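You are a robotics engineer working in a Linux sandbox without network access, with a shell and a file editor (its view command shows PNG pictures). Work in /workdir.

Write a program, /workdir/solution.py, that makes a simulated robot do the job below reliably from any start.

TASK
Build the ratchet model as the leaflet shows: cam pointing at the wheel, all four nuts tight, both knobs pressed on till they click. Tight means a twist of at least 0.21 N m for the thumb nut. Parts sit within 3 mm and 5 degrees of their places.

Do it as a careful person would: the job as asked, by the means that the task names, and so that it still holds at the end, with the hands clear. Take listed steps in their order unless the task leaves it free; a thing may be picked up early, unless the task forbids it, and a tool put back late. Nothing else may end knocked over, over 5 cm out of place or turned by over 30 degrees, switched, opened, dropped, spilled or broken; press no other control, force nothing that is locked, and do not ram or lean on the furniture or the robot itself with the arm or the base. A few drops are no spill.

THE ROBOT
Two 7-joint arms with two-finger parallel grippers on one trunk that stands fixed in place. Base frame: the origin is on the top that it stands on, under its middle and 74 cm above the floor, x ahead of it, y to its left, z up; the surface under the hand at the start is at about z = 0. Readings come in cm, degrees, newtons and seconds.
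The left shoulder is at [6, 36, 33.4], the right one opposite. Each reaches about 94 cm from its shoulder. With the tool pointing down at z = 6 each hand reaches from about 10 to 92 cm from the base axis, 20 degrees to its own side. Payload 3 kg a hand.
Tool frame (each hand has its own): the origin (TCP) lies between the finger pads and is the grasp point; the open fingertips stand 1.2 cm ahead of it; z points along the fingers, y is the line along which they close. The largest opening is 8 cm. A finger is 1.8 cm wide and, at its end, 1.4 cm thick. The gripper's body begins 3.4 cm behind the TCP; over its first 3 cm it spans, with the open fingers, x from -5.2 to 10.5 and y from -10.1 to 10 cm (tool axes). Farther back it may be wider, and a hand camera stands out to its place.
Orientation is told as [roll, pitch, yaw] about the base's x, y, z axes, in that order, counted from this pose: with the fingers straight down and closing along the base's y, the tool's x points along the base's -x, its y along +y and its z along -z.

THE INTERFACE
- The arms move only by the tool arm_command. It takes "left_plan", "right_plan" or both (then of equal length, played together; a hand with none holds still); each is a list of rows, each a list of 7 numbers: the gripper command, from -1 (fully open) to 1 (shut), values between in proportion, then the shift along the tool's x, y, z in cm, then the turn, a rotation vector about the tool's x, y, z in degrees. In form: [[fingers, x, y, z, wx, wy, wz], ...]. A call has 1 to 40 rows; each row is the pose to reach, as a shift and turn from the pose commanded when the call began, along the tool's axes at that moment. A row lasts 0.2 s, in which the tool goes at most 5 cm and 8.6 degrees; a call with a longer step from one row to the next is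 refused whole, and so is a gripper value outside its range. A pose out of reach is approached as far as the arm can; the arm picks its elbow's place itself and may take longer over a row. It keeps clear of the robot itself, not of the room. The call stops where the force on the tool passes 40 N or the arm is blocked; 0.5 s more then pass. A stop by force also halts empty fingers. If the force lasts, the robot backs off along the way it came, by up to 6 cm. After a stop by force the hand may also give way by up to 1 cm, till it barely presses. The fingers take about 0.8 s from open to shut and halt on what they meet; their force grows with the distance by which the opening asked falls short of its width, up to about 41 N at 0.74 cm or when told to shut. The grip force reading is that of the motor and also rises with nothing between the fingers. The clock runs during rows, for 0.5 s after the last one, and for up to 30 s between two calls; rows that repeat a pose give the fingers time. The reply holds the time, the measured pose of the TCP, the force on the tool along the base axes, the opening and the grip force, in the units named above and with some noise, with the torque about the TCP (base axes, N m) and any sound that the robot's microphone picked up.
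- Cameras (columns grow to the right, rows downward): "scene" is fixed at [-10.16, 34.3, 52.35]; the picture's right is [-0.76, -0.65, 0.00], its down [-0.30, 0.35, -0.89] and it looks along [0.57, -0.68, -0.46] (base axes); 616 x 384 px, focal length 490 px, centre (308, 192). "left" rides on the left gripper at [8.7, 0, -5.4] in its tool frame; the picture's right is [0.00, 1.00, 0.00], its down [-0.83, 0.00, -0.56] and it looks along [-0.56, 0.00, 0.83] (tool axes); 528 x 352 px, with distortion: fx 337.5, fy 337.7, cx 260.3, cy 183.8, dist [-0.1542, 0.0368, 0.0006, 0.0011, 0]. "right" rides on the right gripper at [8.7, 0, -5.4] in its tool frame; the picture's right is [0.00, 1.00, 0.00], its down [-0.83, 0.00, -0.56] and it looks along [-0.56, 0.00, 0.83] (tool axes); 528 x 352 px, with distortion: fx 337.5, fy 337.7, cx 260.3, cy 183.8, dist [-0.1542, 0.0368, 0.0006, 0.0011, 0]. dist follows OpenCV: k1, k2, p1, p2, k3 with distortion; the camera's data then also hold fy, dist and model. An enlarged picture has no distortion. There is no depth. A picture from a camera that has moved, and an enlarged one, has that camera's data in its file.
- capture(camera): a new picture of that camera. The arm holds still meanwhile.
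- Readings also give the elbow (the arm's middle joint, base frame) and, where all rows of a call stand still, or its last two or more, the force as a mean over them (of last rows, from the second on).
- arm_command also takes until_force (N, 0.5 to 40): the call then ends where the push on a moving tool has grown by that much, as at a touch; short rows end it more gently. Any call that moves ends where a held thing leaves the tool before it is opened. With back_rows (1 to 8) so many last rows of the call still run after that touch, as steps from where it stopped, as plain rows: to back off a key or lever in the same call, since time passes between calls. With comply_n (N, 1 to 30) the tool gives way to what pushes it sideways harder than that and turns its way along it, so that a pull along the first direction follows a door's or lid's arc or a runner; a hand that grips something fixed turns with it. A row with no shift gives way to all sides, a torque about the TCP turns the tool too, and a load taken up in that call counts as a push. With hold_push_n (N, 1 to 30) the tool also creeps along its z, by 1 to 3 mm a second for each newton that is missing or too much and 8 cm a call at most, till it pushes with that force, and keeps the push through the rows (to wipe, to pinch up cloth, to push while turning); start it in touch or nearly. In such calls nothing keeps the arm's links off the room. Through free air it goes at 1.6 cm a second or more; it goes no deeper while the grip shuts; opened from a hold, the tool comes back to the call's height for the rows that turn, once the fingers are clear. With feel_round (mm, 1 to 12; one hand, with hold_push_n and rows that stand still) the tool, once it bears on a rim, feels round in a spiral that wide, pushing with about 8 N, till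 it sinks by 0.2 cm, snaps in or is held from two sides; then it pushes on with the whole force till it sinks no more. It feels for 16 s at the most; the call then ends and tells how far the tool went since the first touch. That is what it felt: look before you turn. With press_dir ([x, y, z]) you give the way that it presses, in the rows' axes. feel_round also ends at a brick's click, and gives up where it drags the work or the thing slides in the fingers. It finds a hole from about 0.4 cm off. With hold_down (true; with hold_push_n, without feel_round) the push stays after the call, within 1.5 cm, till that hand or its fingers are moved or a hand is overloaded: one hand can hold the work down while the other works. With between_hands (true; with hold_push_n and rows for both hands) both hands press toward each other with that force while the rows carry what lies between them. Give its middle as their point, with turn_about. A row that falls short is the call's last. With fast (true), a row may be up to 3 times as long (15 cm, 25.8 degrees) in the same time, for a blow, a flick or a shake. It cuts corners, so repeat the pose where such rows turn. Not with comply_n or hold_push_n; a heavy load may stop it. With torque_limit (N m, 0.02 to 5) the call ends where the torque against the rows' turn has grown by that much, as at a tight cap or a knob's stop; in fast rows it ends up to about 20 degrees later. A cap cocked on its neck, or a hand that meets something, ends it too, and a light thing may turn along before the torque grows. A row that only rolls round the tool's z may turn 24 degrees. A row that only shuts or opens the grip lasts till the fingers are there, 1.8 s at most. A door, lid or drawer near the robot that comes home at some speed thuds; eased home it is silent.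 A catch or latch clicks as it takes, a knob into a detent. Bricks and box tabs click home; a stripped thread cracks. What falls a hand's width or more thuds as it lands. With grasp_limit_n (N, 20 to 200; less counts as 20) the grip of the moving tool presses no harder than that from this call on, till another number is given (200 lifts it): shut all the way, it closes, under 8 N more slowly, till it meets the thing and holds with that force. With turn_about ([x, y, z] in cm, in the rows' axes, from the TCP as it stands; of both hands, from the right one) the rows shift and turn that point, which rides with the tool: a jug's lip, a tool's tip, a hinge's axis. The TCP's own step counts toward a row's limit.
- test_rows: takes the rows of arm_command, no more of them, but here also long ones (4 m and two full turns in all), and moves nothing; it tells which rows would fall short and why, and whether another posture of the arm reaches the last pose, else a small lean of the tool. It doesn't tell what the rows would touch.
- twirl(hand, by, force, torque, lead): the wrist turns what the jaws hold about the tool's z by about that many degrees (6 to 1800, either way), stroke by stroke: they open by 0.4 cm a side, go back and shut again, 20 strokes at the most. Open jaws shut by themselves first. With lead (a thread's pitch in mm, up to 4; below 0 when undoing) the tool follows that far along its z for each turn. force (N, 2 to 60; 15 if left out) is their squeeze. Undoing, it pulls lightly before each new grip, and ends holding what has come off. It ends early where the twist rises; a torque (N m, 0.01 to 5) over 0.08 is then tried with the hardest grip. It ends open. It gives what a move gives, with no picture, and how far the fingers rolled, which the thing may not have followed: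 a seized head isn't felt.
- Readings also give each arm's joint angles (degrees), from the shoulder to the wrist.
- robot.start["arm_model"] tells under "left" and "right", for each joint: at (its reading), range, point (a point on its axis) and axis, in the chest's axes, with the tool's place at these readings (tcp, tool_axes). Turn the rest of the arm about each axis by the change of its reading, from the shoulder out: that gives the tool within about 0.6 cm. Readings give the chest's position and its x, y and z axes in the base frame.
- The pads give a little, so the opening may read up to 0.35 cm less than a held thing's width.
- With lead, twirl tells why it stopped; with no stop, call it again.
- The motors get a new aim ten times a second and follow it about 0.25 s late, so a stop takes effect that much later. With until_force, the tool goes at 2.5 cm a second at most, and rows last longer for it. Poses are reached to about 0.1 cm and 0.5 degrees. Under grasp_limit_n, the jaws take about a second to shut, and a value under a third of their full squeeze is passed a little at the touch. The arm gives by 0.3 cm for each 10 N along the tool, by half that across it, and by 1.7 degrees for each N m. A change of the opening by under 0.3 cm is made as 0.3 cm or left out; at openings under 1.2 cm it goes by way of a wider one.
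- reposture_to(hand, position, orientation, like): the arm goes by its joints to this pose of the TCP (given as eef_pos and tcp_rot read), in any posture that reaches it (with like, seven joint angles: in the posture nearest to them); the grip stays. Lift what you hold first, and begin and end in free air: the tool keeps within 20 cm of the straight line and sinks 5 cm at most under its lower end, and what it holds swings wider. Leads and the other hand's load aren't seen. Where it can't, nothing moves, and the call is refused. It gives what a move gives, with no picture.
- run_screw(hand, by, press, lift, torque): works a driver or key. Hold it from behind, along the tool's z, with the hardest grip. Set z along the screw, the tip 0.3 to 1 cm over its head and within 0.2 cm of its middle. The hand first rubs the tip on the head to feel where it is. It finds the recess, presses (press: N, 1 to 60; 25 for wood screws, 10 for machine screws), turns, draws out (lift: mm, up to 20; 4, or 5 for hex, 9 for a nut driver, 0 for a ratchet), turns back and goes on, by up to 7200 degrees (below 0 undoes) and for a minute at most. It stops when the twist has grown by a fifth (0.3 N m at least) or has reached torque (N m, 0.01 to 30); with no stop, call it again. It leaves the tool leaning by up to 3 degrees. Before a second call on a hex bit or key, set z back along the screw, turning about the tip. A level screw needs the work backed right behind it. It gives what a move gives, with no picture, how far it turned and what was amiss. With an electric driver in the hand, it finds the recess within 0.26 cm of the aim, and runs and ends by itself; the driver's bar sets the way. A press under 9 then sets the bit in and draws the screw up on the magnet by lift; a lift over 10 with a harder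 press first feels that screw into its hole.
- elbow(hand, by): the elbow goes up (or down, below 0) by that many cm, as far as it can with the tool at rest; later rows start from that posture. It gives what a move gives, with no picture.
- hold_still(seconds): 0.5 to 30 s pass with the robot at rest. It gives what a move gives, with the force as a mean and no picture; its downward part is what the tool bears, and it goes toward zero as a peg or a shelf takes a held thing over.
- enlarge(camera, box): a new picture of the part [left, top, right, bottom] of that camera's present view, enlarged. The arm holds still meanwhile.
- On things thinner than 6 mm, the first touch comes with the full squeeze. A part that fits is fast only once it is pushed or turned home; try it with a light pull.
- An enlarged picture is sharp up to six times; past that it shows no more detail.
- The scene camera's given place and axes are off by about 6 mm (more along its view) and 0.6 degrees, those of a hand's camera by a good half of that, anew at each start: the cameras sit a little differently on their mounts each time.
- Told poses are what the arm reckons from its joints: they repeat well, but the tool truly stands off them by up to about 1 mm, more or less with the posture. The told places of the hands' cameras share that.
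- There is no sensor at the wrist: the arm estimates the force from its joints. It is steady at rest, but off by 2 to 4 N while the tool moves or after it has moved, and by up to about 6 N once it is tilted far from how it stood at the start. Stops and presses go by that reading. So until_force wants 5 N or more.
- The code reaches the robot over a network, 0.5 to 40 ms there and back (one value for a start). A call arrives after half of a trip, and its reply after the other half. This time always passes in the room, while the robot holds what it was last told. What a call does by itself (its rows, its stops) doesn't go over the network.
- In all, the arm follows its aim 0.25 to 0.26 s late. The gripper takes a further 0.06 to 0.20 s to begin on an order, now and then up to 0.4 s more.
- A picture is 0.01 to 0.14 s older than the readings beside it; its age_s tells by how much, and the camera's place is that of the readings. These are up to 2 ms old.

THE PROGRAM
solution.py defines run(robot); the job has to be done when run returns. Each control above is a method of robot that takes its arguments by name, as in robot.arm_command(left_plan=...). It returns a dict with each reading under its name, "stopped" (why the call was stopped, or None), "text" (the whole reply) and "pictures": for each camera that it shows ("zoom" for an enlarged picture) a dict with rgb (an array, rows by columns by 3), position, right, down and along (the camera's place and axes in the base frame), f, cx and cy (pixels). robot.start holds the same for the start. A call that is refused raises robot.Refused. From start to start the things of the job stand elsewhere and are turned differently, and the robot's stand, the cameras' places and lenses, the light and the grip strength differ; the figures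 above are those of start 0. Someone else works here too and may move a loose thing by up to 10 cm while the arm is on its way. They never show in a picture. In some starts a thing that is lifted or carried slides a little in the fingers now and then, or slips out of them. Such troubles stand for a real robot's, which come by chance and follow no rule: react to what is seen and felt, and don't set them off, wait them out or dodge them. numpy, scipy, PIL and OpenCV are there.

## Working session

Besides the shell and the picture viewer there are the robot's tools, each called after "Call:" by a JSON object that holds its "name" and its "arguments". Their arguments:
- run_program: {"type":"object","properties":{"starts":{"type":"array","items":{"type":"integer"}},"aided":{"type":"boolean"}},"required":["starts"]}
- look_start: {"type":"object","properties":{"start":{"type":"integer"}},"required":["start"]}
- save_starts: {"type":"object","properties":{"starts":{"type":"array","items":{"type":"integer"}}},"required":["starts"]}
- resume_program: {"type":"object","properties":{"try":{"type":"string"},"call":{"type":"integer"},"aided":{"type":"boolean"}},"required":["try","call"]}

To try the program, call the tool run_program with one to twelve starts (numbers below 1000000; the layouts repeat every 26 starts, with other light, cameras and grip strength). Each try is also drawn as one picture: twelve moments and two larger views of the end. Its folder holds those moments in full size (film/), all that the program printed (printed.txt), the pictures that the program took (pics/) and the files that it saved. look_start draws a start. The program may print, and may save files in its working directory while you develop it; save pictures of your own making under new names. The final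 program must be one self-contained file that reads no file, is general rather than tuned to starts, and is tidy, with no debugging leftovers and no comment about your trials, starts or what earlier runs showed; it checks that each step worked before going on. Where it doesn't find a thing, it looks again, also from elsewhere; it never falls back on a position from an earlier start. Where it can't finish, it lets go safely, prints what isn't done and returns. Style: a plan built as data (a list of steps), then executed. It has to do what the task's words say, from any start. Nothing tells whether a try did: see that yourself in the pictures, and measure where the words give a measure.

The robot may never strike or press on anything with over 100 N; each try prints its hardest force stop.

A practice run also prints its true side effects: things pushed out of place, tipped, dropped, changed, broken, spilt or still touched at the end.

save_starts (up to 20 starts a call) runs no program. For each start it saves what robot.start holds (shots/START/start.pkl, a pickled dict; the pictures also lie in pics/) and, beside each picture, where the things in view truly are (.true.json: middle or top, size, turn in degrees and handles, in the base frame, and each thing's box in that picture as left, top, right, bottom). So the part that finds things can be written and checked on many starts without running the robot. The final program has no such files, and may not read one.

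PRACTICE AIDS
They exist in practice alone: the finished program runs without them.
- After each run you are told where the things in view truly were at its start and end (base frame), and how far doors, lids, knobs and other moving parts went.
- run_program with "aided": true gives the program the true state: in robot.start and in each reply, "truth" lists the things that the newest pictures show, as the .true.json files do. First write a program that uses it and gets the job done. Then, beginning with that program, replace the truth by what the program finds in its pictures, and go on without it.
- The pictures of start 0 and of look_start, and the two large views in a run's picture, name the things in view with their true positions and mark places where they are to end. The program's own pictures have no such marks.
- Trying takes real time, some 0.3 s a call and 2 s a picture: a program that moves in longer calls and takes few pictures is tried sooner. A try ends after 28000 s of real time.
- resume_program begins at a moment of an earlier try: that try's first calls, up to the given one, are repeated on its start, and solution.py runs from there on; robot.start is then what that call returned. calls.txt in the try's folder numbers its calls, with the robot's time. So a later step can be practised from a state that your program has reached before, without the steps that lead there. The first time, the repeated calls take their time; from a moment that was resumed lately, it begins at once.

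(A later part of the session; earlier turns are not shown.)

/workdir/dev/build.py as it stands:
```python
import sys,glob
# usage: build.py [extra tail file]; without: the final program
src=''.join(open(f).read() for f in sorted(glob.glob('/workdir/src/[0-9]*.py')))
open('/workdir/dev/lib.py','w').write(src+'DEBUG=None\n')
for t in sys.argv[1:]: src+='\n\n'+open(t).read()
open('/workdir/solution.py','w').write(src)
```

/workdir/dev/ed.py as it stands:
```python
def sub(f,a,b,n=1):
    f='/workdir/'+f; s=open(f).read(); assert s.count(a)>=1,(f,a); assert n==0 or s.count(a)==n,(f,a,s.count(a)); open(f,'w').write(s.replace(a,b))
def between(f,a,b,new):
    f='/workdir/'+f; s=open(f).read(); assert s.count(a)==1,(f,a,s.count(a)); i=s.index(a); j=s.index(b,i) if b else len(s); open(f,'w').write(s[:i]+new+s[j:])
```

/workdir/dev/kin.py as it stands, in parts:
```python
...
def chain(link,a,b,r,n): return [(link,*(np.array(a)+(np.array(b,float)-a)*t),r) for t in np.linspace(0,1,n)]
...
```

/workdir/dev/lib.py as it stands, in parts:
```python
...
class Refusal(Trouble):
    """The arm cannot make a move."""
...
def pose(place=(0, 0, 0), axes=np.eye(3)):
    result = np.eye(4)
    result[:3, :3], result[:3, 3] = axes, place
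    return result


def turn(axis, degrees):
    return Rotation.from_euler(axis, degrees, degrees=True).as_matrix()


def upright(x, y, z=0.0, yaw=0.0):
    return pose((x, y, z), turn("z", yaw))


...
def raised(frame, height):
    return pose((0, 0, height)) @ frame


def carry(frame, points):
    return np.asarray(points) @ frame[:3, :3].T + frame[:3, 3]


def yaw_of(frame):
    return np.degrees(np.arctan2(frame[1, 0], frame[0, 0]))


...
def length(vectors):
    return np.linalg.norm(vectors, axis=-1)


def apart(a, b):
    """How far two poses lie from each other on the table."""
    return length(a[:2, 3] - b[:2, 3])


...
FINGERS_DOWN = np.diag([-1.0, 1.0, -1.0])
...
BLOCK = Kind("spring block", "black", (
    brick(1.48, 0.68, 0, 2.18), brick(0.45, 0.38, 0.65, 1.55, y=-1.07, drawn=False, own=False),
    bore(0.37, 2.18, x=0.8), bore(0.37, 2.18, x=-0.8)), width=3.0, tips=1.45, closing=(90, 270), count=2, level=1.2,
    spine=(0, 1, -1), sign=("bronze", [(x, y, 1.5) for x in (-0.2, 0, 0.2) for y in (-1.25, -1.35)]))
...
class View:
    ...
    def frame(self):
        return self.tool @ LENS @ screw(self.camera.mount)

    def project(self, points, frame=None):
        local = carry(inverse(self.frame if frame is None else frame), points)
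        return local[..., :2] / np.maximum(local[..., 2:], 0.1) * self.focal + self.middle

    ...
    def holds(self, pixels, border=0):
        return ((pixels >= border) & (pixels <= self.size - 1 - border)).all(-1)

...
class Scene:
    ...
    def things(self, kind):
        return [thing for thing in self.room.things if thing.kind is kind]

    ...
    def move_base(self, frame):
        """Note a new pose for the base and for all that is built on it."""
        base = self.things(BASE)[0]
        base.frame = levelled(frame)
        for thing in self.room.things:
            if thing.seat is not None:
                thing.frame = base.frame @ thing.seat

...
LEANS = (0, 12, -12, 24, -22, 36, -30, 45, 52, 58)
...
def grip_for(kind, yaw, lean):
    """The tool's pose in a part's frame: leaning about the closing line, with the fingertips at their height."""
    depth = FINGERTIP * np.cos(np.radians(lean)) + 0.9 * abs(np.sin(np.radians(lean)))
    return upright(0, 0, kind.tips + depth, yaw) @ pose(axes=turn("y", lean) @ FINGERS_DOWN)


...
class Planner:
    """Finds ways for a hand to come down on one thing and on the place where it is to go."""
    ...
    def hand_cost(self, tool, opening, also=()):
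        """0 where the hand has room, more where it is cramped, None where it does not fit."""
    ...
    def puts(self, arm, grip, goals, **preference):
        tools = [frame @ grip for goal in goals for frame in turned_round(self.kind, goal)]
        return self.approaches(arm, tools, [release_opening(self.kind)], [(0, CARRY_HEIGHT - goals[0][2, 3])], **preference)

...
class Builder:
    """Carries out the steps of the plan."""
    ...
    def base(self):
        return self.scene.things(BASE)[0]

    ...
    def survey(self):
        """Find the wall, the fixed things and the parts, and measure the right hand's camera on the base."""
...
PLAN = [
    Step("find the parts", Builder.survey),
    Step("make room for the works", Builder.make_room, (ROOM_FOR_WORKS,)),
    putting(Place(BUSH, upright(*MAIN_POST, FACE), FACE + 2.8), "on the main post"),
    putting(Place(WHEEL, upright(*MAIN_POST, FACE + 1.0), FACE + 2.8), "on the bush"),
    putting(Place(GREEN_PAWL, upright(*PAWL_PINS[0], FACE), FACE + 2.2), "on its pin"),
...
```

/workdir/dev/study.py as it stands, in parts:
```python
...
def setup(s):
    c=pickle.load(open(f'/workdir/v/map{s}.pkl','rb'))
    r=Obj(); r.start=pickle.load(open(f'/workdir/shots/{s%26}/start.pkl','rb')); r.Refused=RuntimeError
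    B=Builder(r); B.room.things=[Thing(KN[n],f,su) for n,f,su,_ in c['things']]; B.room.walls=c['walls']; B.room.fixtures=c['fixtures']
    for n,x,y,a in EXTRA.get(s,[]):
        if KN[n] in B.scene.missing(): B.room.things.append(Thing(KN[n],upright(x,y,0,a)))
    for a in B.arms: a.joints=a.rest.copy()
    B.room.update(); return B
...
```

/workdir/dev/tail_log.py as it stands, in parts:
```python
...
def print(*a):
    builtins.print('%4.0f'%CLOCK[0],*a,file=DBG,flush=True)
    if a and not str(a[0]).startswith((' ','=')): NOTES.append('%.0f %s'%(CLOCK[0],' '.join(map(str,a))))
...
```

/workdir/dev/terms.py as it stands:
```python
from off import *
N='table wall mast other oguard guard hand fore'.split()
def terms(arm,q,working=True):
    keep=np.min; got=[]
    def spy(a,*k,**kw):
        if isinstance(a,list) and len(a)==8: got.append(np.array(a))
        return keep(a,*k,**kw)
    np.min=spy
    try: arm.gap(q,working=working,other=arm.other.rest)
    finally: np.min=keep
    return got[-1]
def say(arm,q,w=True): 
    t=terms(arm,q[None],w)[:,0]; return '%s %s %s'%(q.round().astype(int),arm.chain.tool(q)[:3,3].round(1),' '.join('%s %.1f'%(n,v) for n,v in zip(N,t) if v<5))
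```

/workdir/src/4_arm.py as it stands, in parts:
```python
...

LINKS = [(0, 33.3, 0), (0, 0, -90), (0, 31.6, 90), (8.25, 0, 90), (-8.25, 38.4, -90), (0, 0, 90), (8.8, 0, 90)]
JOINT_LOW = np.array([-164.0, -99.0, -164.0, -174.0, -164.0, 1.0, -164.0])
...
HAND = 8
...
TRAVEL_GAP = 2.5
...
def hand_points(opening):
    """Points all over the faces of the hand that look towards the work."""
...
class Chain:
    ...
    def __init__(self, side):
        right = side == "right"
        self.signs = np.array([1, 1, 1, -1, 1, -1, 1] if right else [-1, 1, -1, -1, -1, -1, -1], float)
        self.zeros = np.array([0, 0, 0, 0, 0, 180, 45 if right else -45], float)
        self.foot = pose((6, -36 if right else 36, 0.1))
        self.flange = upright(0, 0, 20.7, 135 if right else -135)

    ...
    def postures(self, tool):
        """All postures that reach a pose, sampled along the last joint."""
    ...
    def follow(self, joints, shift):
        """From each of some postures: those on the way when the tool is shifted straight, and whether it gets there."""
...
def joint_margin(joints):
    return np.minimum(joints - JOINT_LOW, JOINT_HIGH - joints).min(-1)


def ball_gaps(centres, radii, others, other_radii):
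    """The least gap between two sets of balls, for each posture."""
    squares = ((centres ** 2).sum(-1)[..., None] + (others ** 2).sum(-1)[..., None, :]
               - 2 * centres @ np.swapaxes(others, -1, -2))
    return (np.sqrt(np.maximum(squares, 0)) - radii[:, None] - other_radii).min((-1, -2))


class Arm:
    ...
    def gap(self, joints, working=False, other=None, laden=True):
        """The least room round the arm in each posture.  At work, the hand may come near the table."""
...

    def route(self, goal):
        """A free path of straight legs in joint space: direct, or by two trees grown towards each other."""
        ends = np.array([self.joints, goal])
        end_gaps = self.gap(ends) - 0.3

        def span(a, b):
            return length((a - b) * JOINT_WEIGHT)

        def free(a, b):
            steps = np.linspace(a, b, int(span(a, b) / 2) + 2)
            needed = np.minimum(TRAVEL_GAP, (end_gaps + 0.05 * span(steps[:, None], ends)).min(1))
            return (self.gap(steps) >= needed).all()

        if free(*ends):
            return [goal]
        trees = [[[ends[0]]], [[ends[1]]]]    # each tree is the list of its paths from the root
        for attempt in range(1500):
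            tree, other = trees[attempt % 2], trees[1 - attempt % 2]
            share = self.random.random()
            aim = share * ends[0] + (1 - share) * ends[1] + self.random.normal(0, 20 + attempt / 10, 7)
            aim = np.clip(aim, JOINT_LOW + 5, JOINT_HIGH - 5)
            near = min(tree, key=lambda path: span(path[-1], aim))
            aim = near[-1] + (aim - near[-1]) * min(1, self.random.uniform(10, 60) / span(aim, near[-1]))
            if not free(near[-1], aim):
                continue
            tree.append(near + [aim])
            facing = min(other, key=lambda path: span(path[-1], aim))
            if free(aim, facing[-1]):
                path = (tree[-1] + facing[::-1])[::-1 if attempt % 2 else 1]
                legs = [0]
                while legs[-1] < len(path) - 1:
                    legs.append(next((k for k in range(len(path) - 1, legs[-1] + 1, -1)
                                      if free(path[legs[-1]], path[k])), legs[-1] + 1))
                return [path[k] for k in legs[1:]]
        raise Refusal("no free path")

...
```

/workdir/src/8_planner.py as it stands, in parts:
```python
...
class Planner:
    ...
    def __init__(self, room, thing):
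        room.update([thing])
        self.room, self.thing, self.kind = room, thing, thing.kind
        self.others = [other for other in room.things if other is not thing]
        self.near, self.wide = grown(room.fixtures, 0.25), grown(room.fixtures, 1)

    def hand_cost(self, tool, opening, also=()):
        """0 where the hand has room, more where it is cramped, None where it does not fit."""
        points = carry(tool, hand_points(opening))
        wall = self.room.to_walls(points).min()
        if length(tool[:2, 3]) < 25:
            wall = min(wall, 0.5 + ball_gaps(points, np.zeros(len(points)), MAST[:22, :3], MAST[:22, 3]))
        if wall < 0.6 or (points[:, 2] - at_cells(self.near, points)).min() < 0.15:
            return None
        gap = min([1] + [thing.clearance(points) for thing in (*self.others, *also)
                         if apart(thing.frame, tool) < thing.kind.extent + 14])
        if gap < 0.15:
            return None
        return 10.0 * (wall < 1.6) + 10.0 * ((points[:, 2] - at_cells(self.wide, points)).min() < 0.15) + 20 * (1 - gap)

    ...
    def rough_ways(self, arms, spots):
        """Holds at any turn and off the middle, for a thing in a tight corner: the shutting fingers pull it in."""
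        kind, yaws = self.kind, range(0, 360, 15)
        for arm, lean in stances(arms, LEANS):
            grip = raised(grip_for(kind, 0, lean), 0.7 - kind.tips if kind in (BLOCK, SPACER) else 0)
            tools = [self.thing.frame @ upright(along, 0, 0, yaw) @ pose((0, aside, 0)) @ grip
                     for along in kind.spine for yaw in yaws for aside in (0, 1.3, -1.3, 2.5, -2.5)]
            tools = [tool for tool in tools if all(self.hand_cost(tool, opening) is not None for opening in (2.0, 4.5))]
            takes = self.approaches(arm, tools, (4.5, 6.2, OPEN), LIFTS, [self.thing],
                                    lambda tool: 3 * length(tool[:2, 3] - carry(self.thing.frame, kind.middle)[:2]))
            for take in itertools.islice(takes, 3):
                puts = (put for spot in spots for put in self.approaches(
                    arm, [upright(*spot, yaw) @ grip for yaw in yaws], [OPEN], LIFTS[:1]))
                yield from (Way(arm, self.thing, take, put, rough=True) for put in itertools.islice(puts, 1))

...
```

```bash
cd /workdir/dev; export OMP_NUM_THREADS=1 OPENBLAS_NUM_THREADS=1; cat > /tmp/e.py <<'E'
import sys; sys.path.insert(0,'/workdir/dev')
from ed import *
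A='src/4_arm.py'
sub(A,'''        if free(*ends):
            return [goal]
        trees = [[[ends[0]]], [[ends[1]]]]    # each tree is the list of its paths from the root
''','''        def sprouts(root):
            """The first paths of a tree: those on which the tool is drawn straight out of a corner."""
            yield [root]
            shifts = np.array(list(itertools.product((-16, 0, 16), (-8, 0, 8), (1, 12))))
            for steps in self.chain.follow(np.tile(root, (len(shifts), 1)), shifts)[0][4::4].swapaxes(0, 1):
                path = [root]
                for step in steps:
                    if joint_margin(step) < 2 or not free(path[-1], step):
                        break
                    path = path + [step]
                    yield path

        if free(*ends):
            return [goal]
        trees = [list(sprouts(end)) for end in ends]    # each tree is the list of its paths from the root
''')
E
python3 /tmp/e.py; python3 build.py tail_log.py; (timeout 400 python3 study.py 2 16 21 24 2>&1 > /tmp/s1.txt; cat /tmp/s1.txt)
cat > t.py <<'E'
from study import *
for s in (10,14):
    B=setup(s); print(s,'base',B.base.frame[:2,3],yaw_of(B.base.frame),'wall',B.room.walls[0][1])
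    for st in PLAN[:7]:
        if st.action is Builder.put:
            p=st.arguments[0]; t=B.scene.things(p.kind)[0]; t.seat=p.seat; B.scene.move_base(B.base.frame)
    for t in B.scene.things(BLOCK):
        pl=Planner(B.room,t); print('  block',t.frame[:2,3],yaw_of(t.frame).round(),'near',[(x.kind.name[:5],(x.frame-t.frame)[:2,3].round(1)) for x in B.room.things if x is not t and apart(x.frame,t.frame)<10])
        for st in PLAN[7:9]:
            print('    put',[l for l in LEANS if any(any(pl.puts(B.arms[0],grip_for(BLOCK,y,l),[B.base.frame@st.arguments[0].seat])) for y in (90,270))])
        for arm in B.arms:
          for lean in LEANS:
            g=raised(grip_for(BLOCK,0,lean),.7-BLOCK.tips)
            tools=[t.frame@upright(al,0,0,y)@pose((0,a,0))@g for al in (0,1,-1) for y in range(0,360,15) for a in (0,1.3,-1.3,2.5,-2.5)]
            tools=[x for x in tools if all(pl.hand_cost(x,o) is not None for o in (2,4.5)) and any(pl.hand_cost(x,o,[t]) is not None for o in (4.5,6.2,8))]
            if not tools: continue
            Q=np.vstack([arm.chain.postures(x) for x in tools[::3]])
            if not len(Q): continue
            G=arm.gap(Q,working=True,other=arm.other.rest)
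            if G.max()>-1: print('    ',arm.side,lean,len(tools),(G>.5).sum(),say(arm,Q[G.argmax()]))
            if (G>.5).sum()>300: break
          else: continue
          break
E
timeout 170 python3 t.py | sed 's/array//g'
```

```text
2 (72s) >pur >bus >thu H11 
   !path(take gree) [ -88   13  104 -155  155  211 -155] [ 29.8 -32.9  14.7] guard 3.3 -> [ -33   25    6 -118   -4  143  152] [ 58.7 -63.4  12.4] table 1.4 wall 2.3
 slow(take gree 5) 
   !path(put gree) [ -33   25    6 -118   -4  143  152] [ 58.7 -63.4  12.4] table 1.4 wall 2.3 -> [ -27    9   61 -150  162  207   21] [ 29.4 -23.8  12.4] table 3.5
 slow(put gree 5) 
   !path(put spri) [  -5    3  -24 -157   94  124   69] [ 44.9 -43.9  13.3]  -> [ 154   48  -37 -172  130  196 -129] [ 26.4 -26.1  13.3] table 3.8 mast 3.8 guard 1.4 hand 4.1
 slow(put spri 5) spr:r58 
   !path(take spri) [ 154   48  -37 -172  130  196 -129] [ 26.4 -26.1  13.3] mast 3.8 guard 1.4 hand 4.1 -> [  66   41 -101 -166   65  134  -22] [ 25.8 -60.6  13.2] wall 3.4
 spr:r0/ H5 spa:r12_ spa:r52/ >spa~ spa:r0~_ H3 thu:r0/
16 (68s) >spr~ spr:r-12~_ spa:r0/ spa:r-12/ 
   !path(take spac) [  26    2   37 -155   17  167    3] [27.   2.9 13.9]  -> [   0   17   -9 -129    4  145   90] [ 59.6 -44.3  13.7] table 2.7 wall 2.1
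 slow(take spac 4) 
   !path(put spac) [   0   17   -9 -129    4  145   90] [ 59.6 -44.3  13.7] table 2.7 wall 2.1 -> [  50   12    0 -136    0  148    6] [39.   2.6 13.7] table 3.1
 slow(put spac 4) thu:r0_/
21 (51s) bus:r0/ whe:r0_/ >spr spr:r24_ spa:r0/ spa:r-22/ 
   !path(take spac) [ -27  -22   26 -171 -157  198   36] [ 24.8 -34.1  13.9] guard 2.5 -> [-61  47  30 -97 -42 145 -98] [ 64.9 -75.    8.4] table 1.1 wall 1.3
 
   !path(put spac) [-61  47  30 -97 -42 145 -98] [ 64.9 -75.    8.4] table 1.1 wall 1.3 -> [  -2  -12    7 -164    3  140   45] [ 36.8 -33.9  13.9] table 3.0
 slow(put spac 6) spa:r12_ >pur >thu H5
24 (40s) gre:r0/ >red~ red:r0~_ >spr spr:r24_ spa:r-22/ H6
10 base [ 22.4  -16.05] 77.37196833601357 wall -52.7
  block [ 15.48 -43.89] -3.0 near []
    put [0, 12, -12, -22, -30, 52]
    put [0, 12, -12, -22, 36, -30, 45, 52, 58]
     right 0 128 0 [  15   16  -20 -173  145  170  123] [ 17.4 -43.1   1.9] wall 2.3 guard 0.4 hand 1.4
     right 36 127 0 [  87   57  -61 -171   74  115  -15] [ 16.5 -42.6   2.2] wall 1.9 guard 0.2 hand 1.2
     right 45 126 0 [  -3   14  -16 -173  -13  143   42] [ 15.5 -42.6   2.2] wall 1.9 guard -1.0 hand 1.0
     right 52 128 0 [  42   29  -43 -166   22  132   18] [ 16.5 -42.6   2.1] wall 1.8 guard -0.1 hand 2.0
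  block [ 50.08 -41.  ] -147.0 near [('space', ([-8.5,  1.8]))]
    put [0, 12, -12, -22, -30, 52]
    put [0, 12, -12, -22, 36, -30, 45, 52, 58]
     right 0 174 1706 [  30   28  -27 -144   49  164  -60] [ 48.9 -40.4   1.9] 
14 base [ 32.52 -11.96] -90.17752511127648 wall -52.7
  block [ 41.06 -50.35] 171.0 near [('thumb', ([-6.8,  5. ])), ('space', ([1.8, 6.6]))]
    put [0, 12, -12, -22, 36, -30, 45]
    put [0, 12, -12, -22, 36, -30, 45, 52, 58]
     right -22 10 346 [-159  -37  157 -133  143  195  -12] [ 41.4 -50.1   2.1] wall 4.5
  block [ 14.3 -47.6] 143.0 near []
    put [0, 12, -12, -22, 36, -30, 45]
    put [0, 12, -12, -22, 36, -30, 45, 52, 58]
```

```bash
cd /workdir/dev; export OMP_NUM_THREADS=1 OPENBLAS_NUM_THREADS=1; cat > t.py <<'E'
from study import *
s=int(sys.argv[1]); B=setup(s); rng=np.random.default_rng(0)
for st in PLAN[:7]:
    if st.action is Builder.put:
        p=st.arguments[0]; t=B.scene.things(p.kind)[0]; t.seat=p.seat; B.scene.move_base(B.base.frame)
t=min(B.scene.things(BLOCK),key=lambda t:t.frame[0,3]); pl=Planner(B.room,t); arm=B.arms[0]
for mode in ('grip','top'):
    def ev(p):
        yaw,lean,side,dx,dy,z=p; R=turn('z',yaw)@turn('y',lean)@turn('x',side)@FINGERS_DOWN
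        if mode=='grip':
            if abs(dx)>1.3 or abs(dy)>2.8 or not .5<z<1.7: return -99,0
            T=pose(t.frame[:3,3]+(0,0,z),R)@pose((dx,dy,-1.0)); o=min(8,2*abs(dy)+3.8)
            if pl.hand_cost(T,o,[t]) is None or pl.hand_cost(T,2) is None: return -99,0
        else:
            if abs(dx)>.8 or abs(dy)>.8: return -99,0
            T=pose(t.frame[:3,3]+(dx,dy,0),R)@pose((0,0,-1.2)); T=raised(T,2.2-carry(T,hand_points(0.))[np.abs(hand_points(0.)[:,2]-1.2)<.1][:,2].min())
            if pl.hand_cost(T,0.) is None: return -99,0
        Q=arm.chain.postures(T); Q=Q[joint_margin(Q)>3][::2]
        if not len(Q): return -50,0
        G=arm.gap(Q,working=True,other=arm.other.rest); return G.max(),Q[G.argmax()]
    P=[];t0=time.time()
    while time.time()-t0<40:
        p=rng.uniform((0,-30,-35,-1,-2.8,.5),(360,58,35,1,2.8,1.7)); p[4]*=1 if mode=='grip' else .28; g,q=ev(p)
        if g>-20: P.append((g,p,q))
    P.sort(key=lambda x:-x[0]); print(s,mode,len(P))
    for g,p,q in P[:4]:
        for i in range(250):
            p2=p+rng.normal(0,1,6)*(5,4,3,.3,.4,.15)*rng.choice([.3,1]); g2,q2=ev(p2)
            if g2>g: g,p,q=g2,p2,q2
        print('   %.1f'%g,p.round(1),say(arm,q))
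E
(timeout 300 python3 t.py 10 > /tmp/a.txt &  timeout 300 python3 t.py 14 > /tmp/b.txt; wait); cat /tmp/a.txt /tmp/b.txt
python3 - <<'E'
from study import *
ims=[]
for s in (10,14):
    room,cams,G=survey(s); v=min((v for g in G for v in g),key=lambda v:length(v.project(np.array([14.,-47,0]))-v.middle)+999*(not v.holds(v.project(np.array([14.,-47,0])),20))); ims.append(bgr(v,1.2))
cv2.imwrite('/workdir/v/a.png',np.hstack(ims))
E
```

```text
10 grip 3276
   1.3 [345.1  43.4  -2.5  -0.5   2.3   1.6] [  92   82  -61 -164   79   83  -12] [ 17.  -41.9   1.9] wall 1.5 guard 1.3 hand 2.0
   1.1 [137.2  -6.3  15.1   1.3  -0.2   1.6] [   6   25  -12 -162  156  188  105] [ 16.8 -44.5   2.3] wall 1.8 guard 1.1 hand 2.6
   1.1 [138.8  -3.5  14.2   1.3  -0.4   1.5] [  16   24  -15 -166  150  184  117] [ 16.9 -44.3   2.3] guard 1.1 hand 2.2
   1.3 [138.4  -4.3  -0.3   1.3  -2.2   0.5] [  -3   17   -5 -170  136  174  123] [ 17.9 -43.2   1.4] wall 2.3 guard 1.3 hand 2.1
10 top 12291
   2.5 [300.4  31.8 -36.7   0.7   0.5   1.3] [  69   40  -63 -168   43  122   45] [ 17.1 -43.5   4.3] wall 2.6 guard 2.5 hand 3.6
   2.3 [314.6  38.  -34.6   0.8   0.1   1.3] [  71   41  -61 -167   39  123   36] [ 17.1 -43.8   4.2] wall 2.7 guard 2.3 hand 3.2
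   2.5 [305.2  34.5 -35.9   0.8   0.4   0.2] [  69   40  -62 -167   41  122   42] [ 17.1 -43.5   4.2] wall 2.5 guard 2.5 hand 3.5
   2.4 [301.2  32.  -34.6   0.8   0.7   1.7] [  68   38  -63 -169   42  124   45] [ 17.1 -43.3   4.2] wall 2.6 guard 2.4 hand 3.5
14 grip 1274
   0.5 [274.3  -0.1  -7.2  -0.3   2.4   1.6] [  -2   18  -11 -170  123  179   -6] [ 16.8 -47.7   2.3] wall 0.6 guard 0.5 hand 2.5
   -0.4 [270.3  -4.9 -18.5  -0.6  -1.    1.6] [ -15   22    3 -170  119  191    6] [ 13.6 -48.1   3. ] wall 0.2 guard -0.4 hand 1.2
   0.6 [273.9  -2.7  -9.8  -0.9   2.    1.6] [   4   20  -15 -170  123  180   -3] [ 16.5 -48.3   2.3] wall 0.9 guard 0.6 hand 2.4
   0.5 [272.2  -2.4 -11.4  -0.9   1.3   1.5] [  -4   20  -10 -169  123  182   -3] [ 15.8 -48.4   2.3] wall 0.6 guard 0.5 hand 2.2
14 top 10686
   1.8 [135.2   2.2  37.5   0.8  -0.1   0.4] [  28   37  -14 -161  143  199  144] [ 15.6 -47.1   4.1] guard 1.8 hand 2.7
   1.7 [136.2   0.9  31.7   0.8   0.1   0.9] [  29   33  -16 -164  142  194  141] [ 15.5 -47.    4. ] guard 1.7 hand 2.4
   2.1 [138.3   0.6  37.7   0.8  -0.6   1.9] [  27   37  -12 -162  137  199  147] [ 15.5 -47.6   4.1] guard 2.1 hand 2.8
   1.6 [136.6   2.9  31.4   0.7  -0.1   1.3] [  37   34  -25 -163  153  192  129] [ 15.4 -47.2   4. ] guard 1.6 hand 2.2
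```

View /workdir/v/a.png

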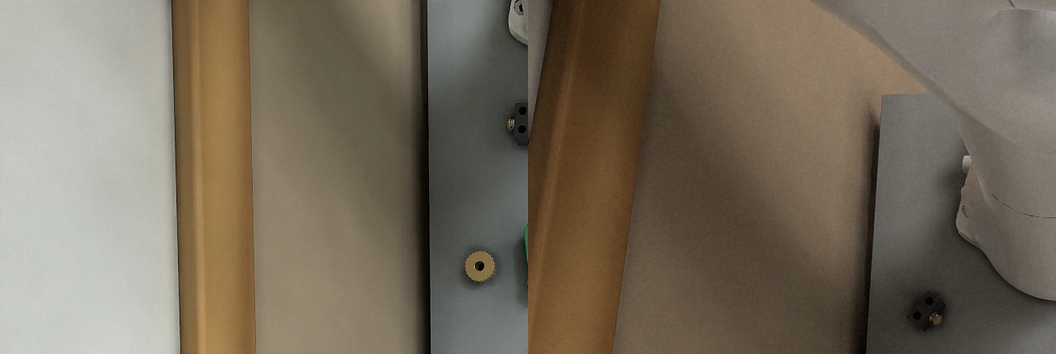

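```bash
cd /workdir/dev; export OMP_NUM_THREADS=1 OPENBLAS_NUM_THREADS=1; cat > /tmp/e.py <<'E'
import sys; sys.path.insert(0,'/workdir/dev')
from ed import *
A='src/4_arm.py'
sub(A,'''    def route(self, goal):
        """A free path of straight legs in joint space: direct, or by two trees grown towards each other."""''','''    def route(self, goal, room=TRAVEL_GAP):
        """A free path of straight legs in joint space: direct, or by two trees grown towards each other."""''')
sub(A,'np.minimum(TRAVEL_GAP, (end_gaps','np.minimum(room, (end_gaps')
sub(A,'range(1500)','range(600)')
sub(A,'20 + attempt / 10','20 + attempt / 5')
sub(A,'''        raise Refusal("no free path")''','''        if room > 1:
            return self.route(goal, room * 0.55)
        raise Refusal("no free path")''')
P='src/8_planner.py'
sub(P,'''        gap = min([1] + [thing''','''        hand = GUARDS[GUARD_LINK == HAND]
        shoulder = ball_gaps(carry(tool, hand[:, :3]), hand[:, 3], self.feet[:, :3], self.feet[:, 3])
        gap = min([1, shoulder - 0.3] + [thing''')
sub(P,'''        self.near, self.wide =''','''        self.feet = np.vstack([GUARDS[GUARD_LINK == 0] + (x, y, 0.1 - room.level, 0) for x, y in SHOULDERS.values()])
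        self.near, self.wide =''')
sub(A,'''pose((6, -36 if right else 36, 0.1))''','''pose((*SHOULDERS[side], 0.1))''')
sub(A,'''LINKS = [(0, 33.3''','''SHOULDERS = {"right": (6, -36), "left": (6, 36)}
LINKS = [(0, 33.3''')
sub(P,'''            tools = [self.thing.frame @ upright(along, 0, 0, yaw) @ pose((0, aside, 0)) @ grip
                     for along in kind.spine for yaw in yaws for aside in (0, 1.3, -1.3, 2.5, -2.5)]''','''            tools = [self.thing.frame @ upright(along, 0, 0, yaw) @ pose((ahead, aside, 0)) @ grip for along in kind.spine
                     for yaw in yaws for aside in (0, 1.3, -1.3, 2.4, -2.4) for ahead in (0, 0.5, -0.5)]''')
E
python3 /tmp/e.py; python3 build.py tail_log.py; (timeout 570 python3 study.py 2 16 21 10 11 15 17 20 2>&1 )
```

```text
2 (70s) >pur >bus >thu H11 spr:r58 spr:r0/ H5 spa:r12_ spa:r52/ >spa~ spa:r0~_ H3 thu:r0/
16 (53s) >spr~ spr:r0~_/ spr:r-22/ spa:r0/ spa:r-12/ thu:r0_/
21 (58s) bus:r0/ whe:r0_/ >spr spr:r24_ spa:r0/ spa:r-22/ slow(put spac 5) spa:r12_ >pur >thu H5
10 (59s) gre:r0/ red:r-12_/ cam:r0/ >spr~ spr:r36~/ >spr >spa H11 >thu thu:r-12/
11 (108s) >bus~ bus:r36~/ whe:r0/ >gre~ gre:r12~_ >spr~ spr:r0~_ >spr~ spa:r12_ spa:r0_/ spa:r0_ thu:r0/ >thu thu:r-30
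15 (93s) >gre~ gre:r0~_ gre:r12/ >red~ red:r12~_ >spr~ spa:r0_ >spa~ H3 thu:r0/
17 (121s) bus:r0_ whe:r0_ >gre~ gre:r0~/ spr:r-30_ >spr~ >pur H3
20 (69s) >pur >bus >thu >spr H11 whe:r-12_ >spr spr:l0 >spr~ H3
```

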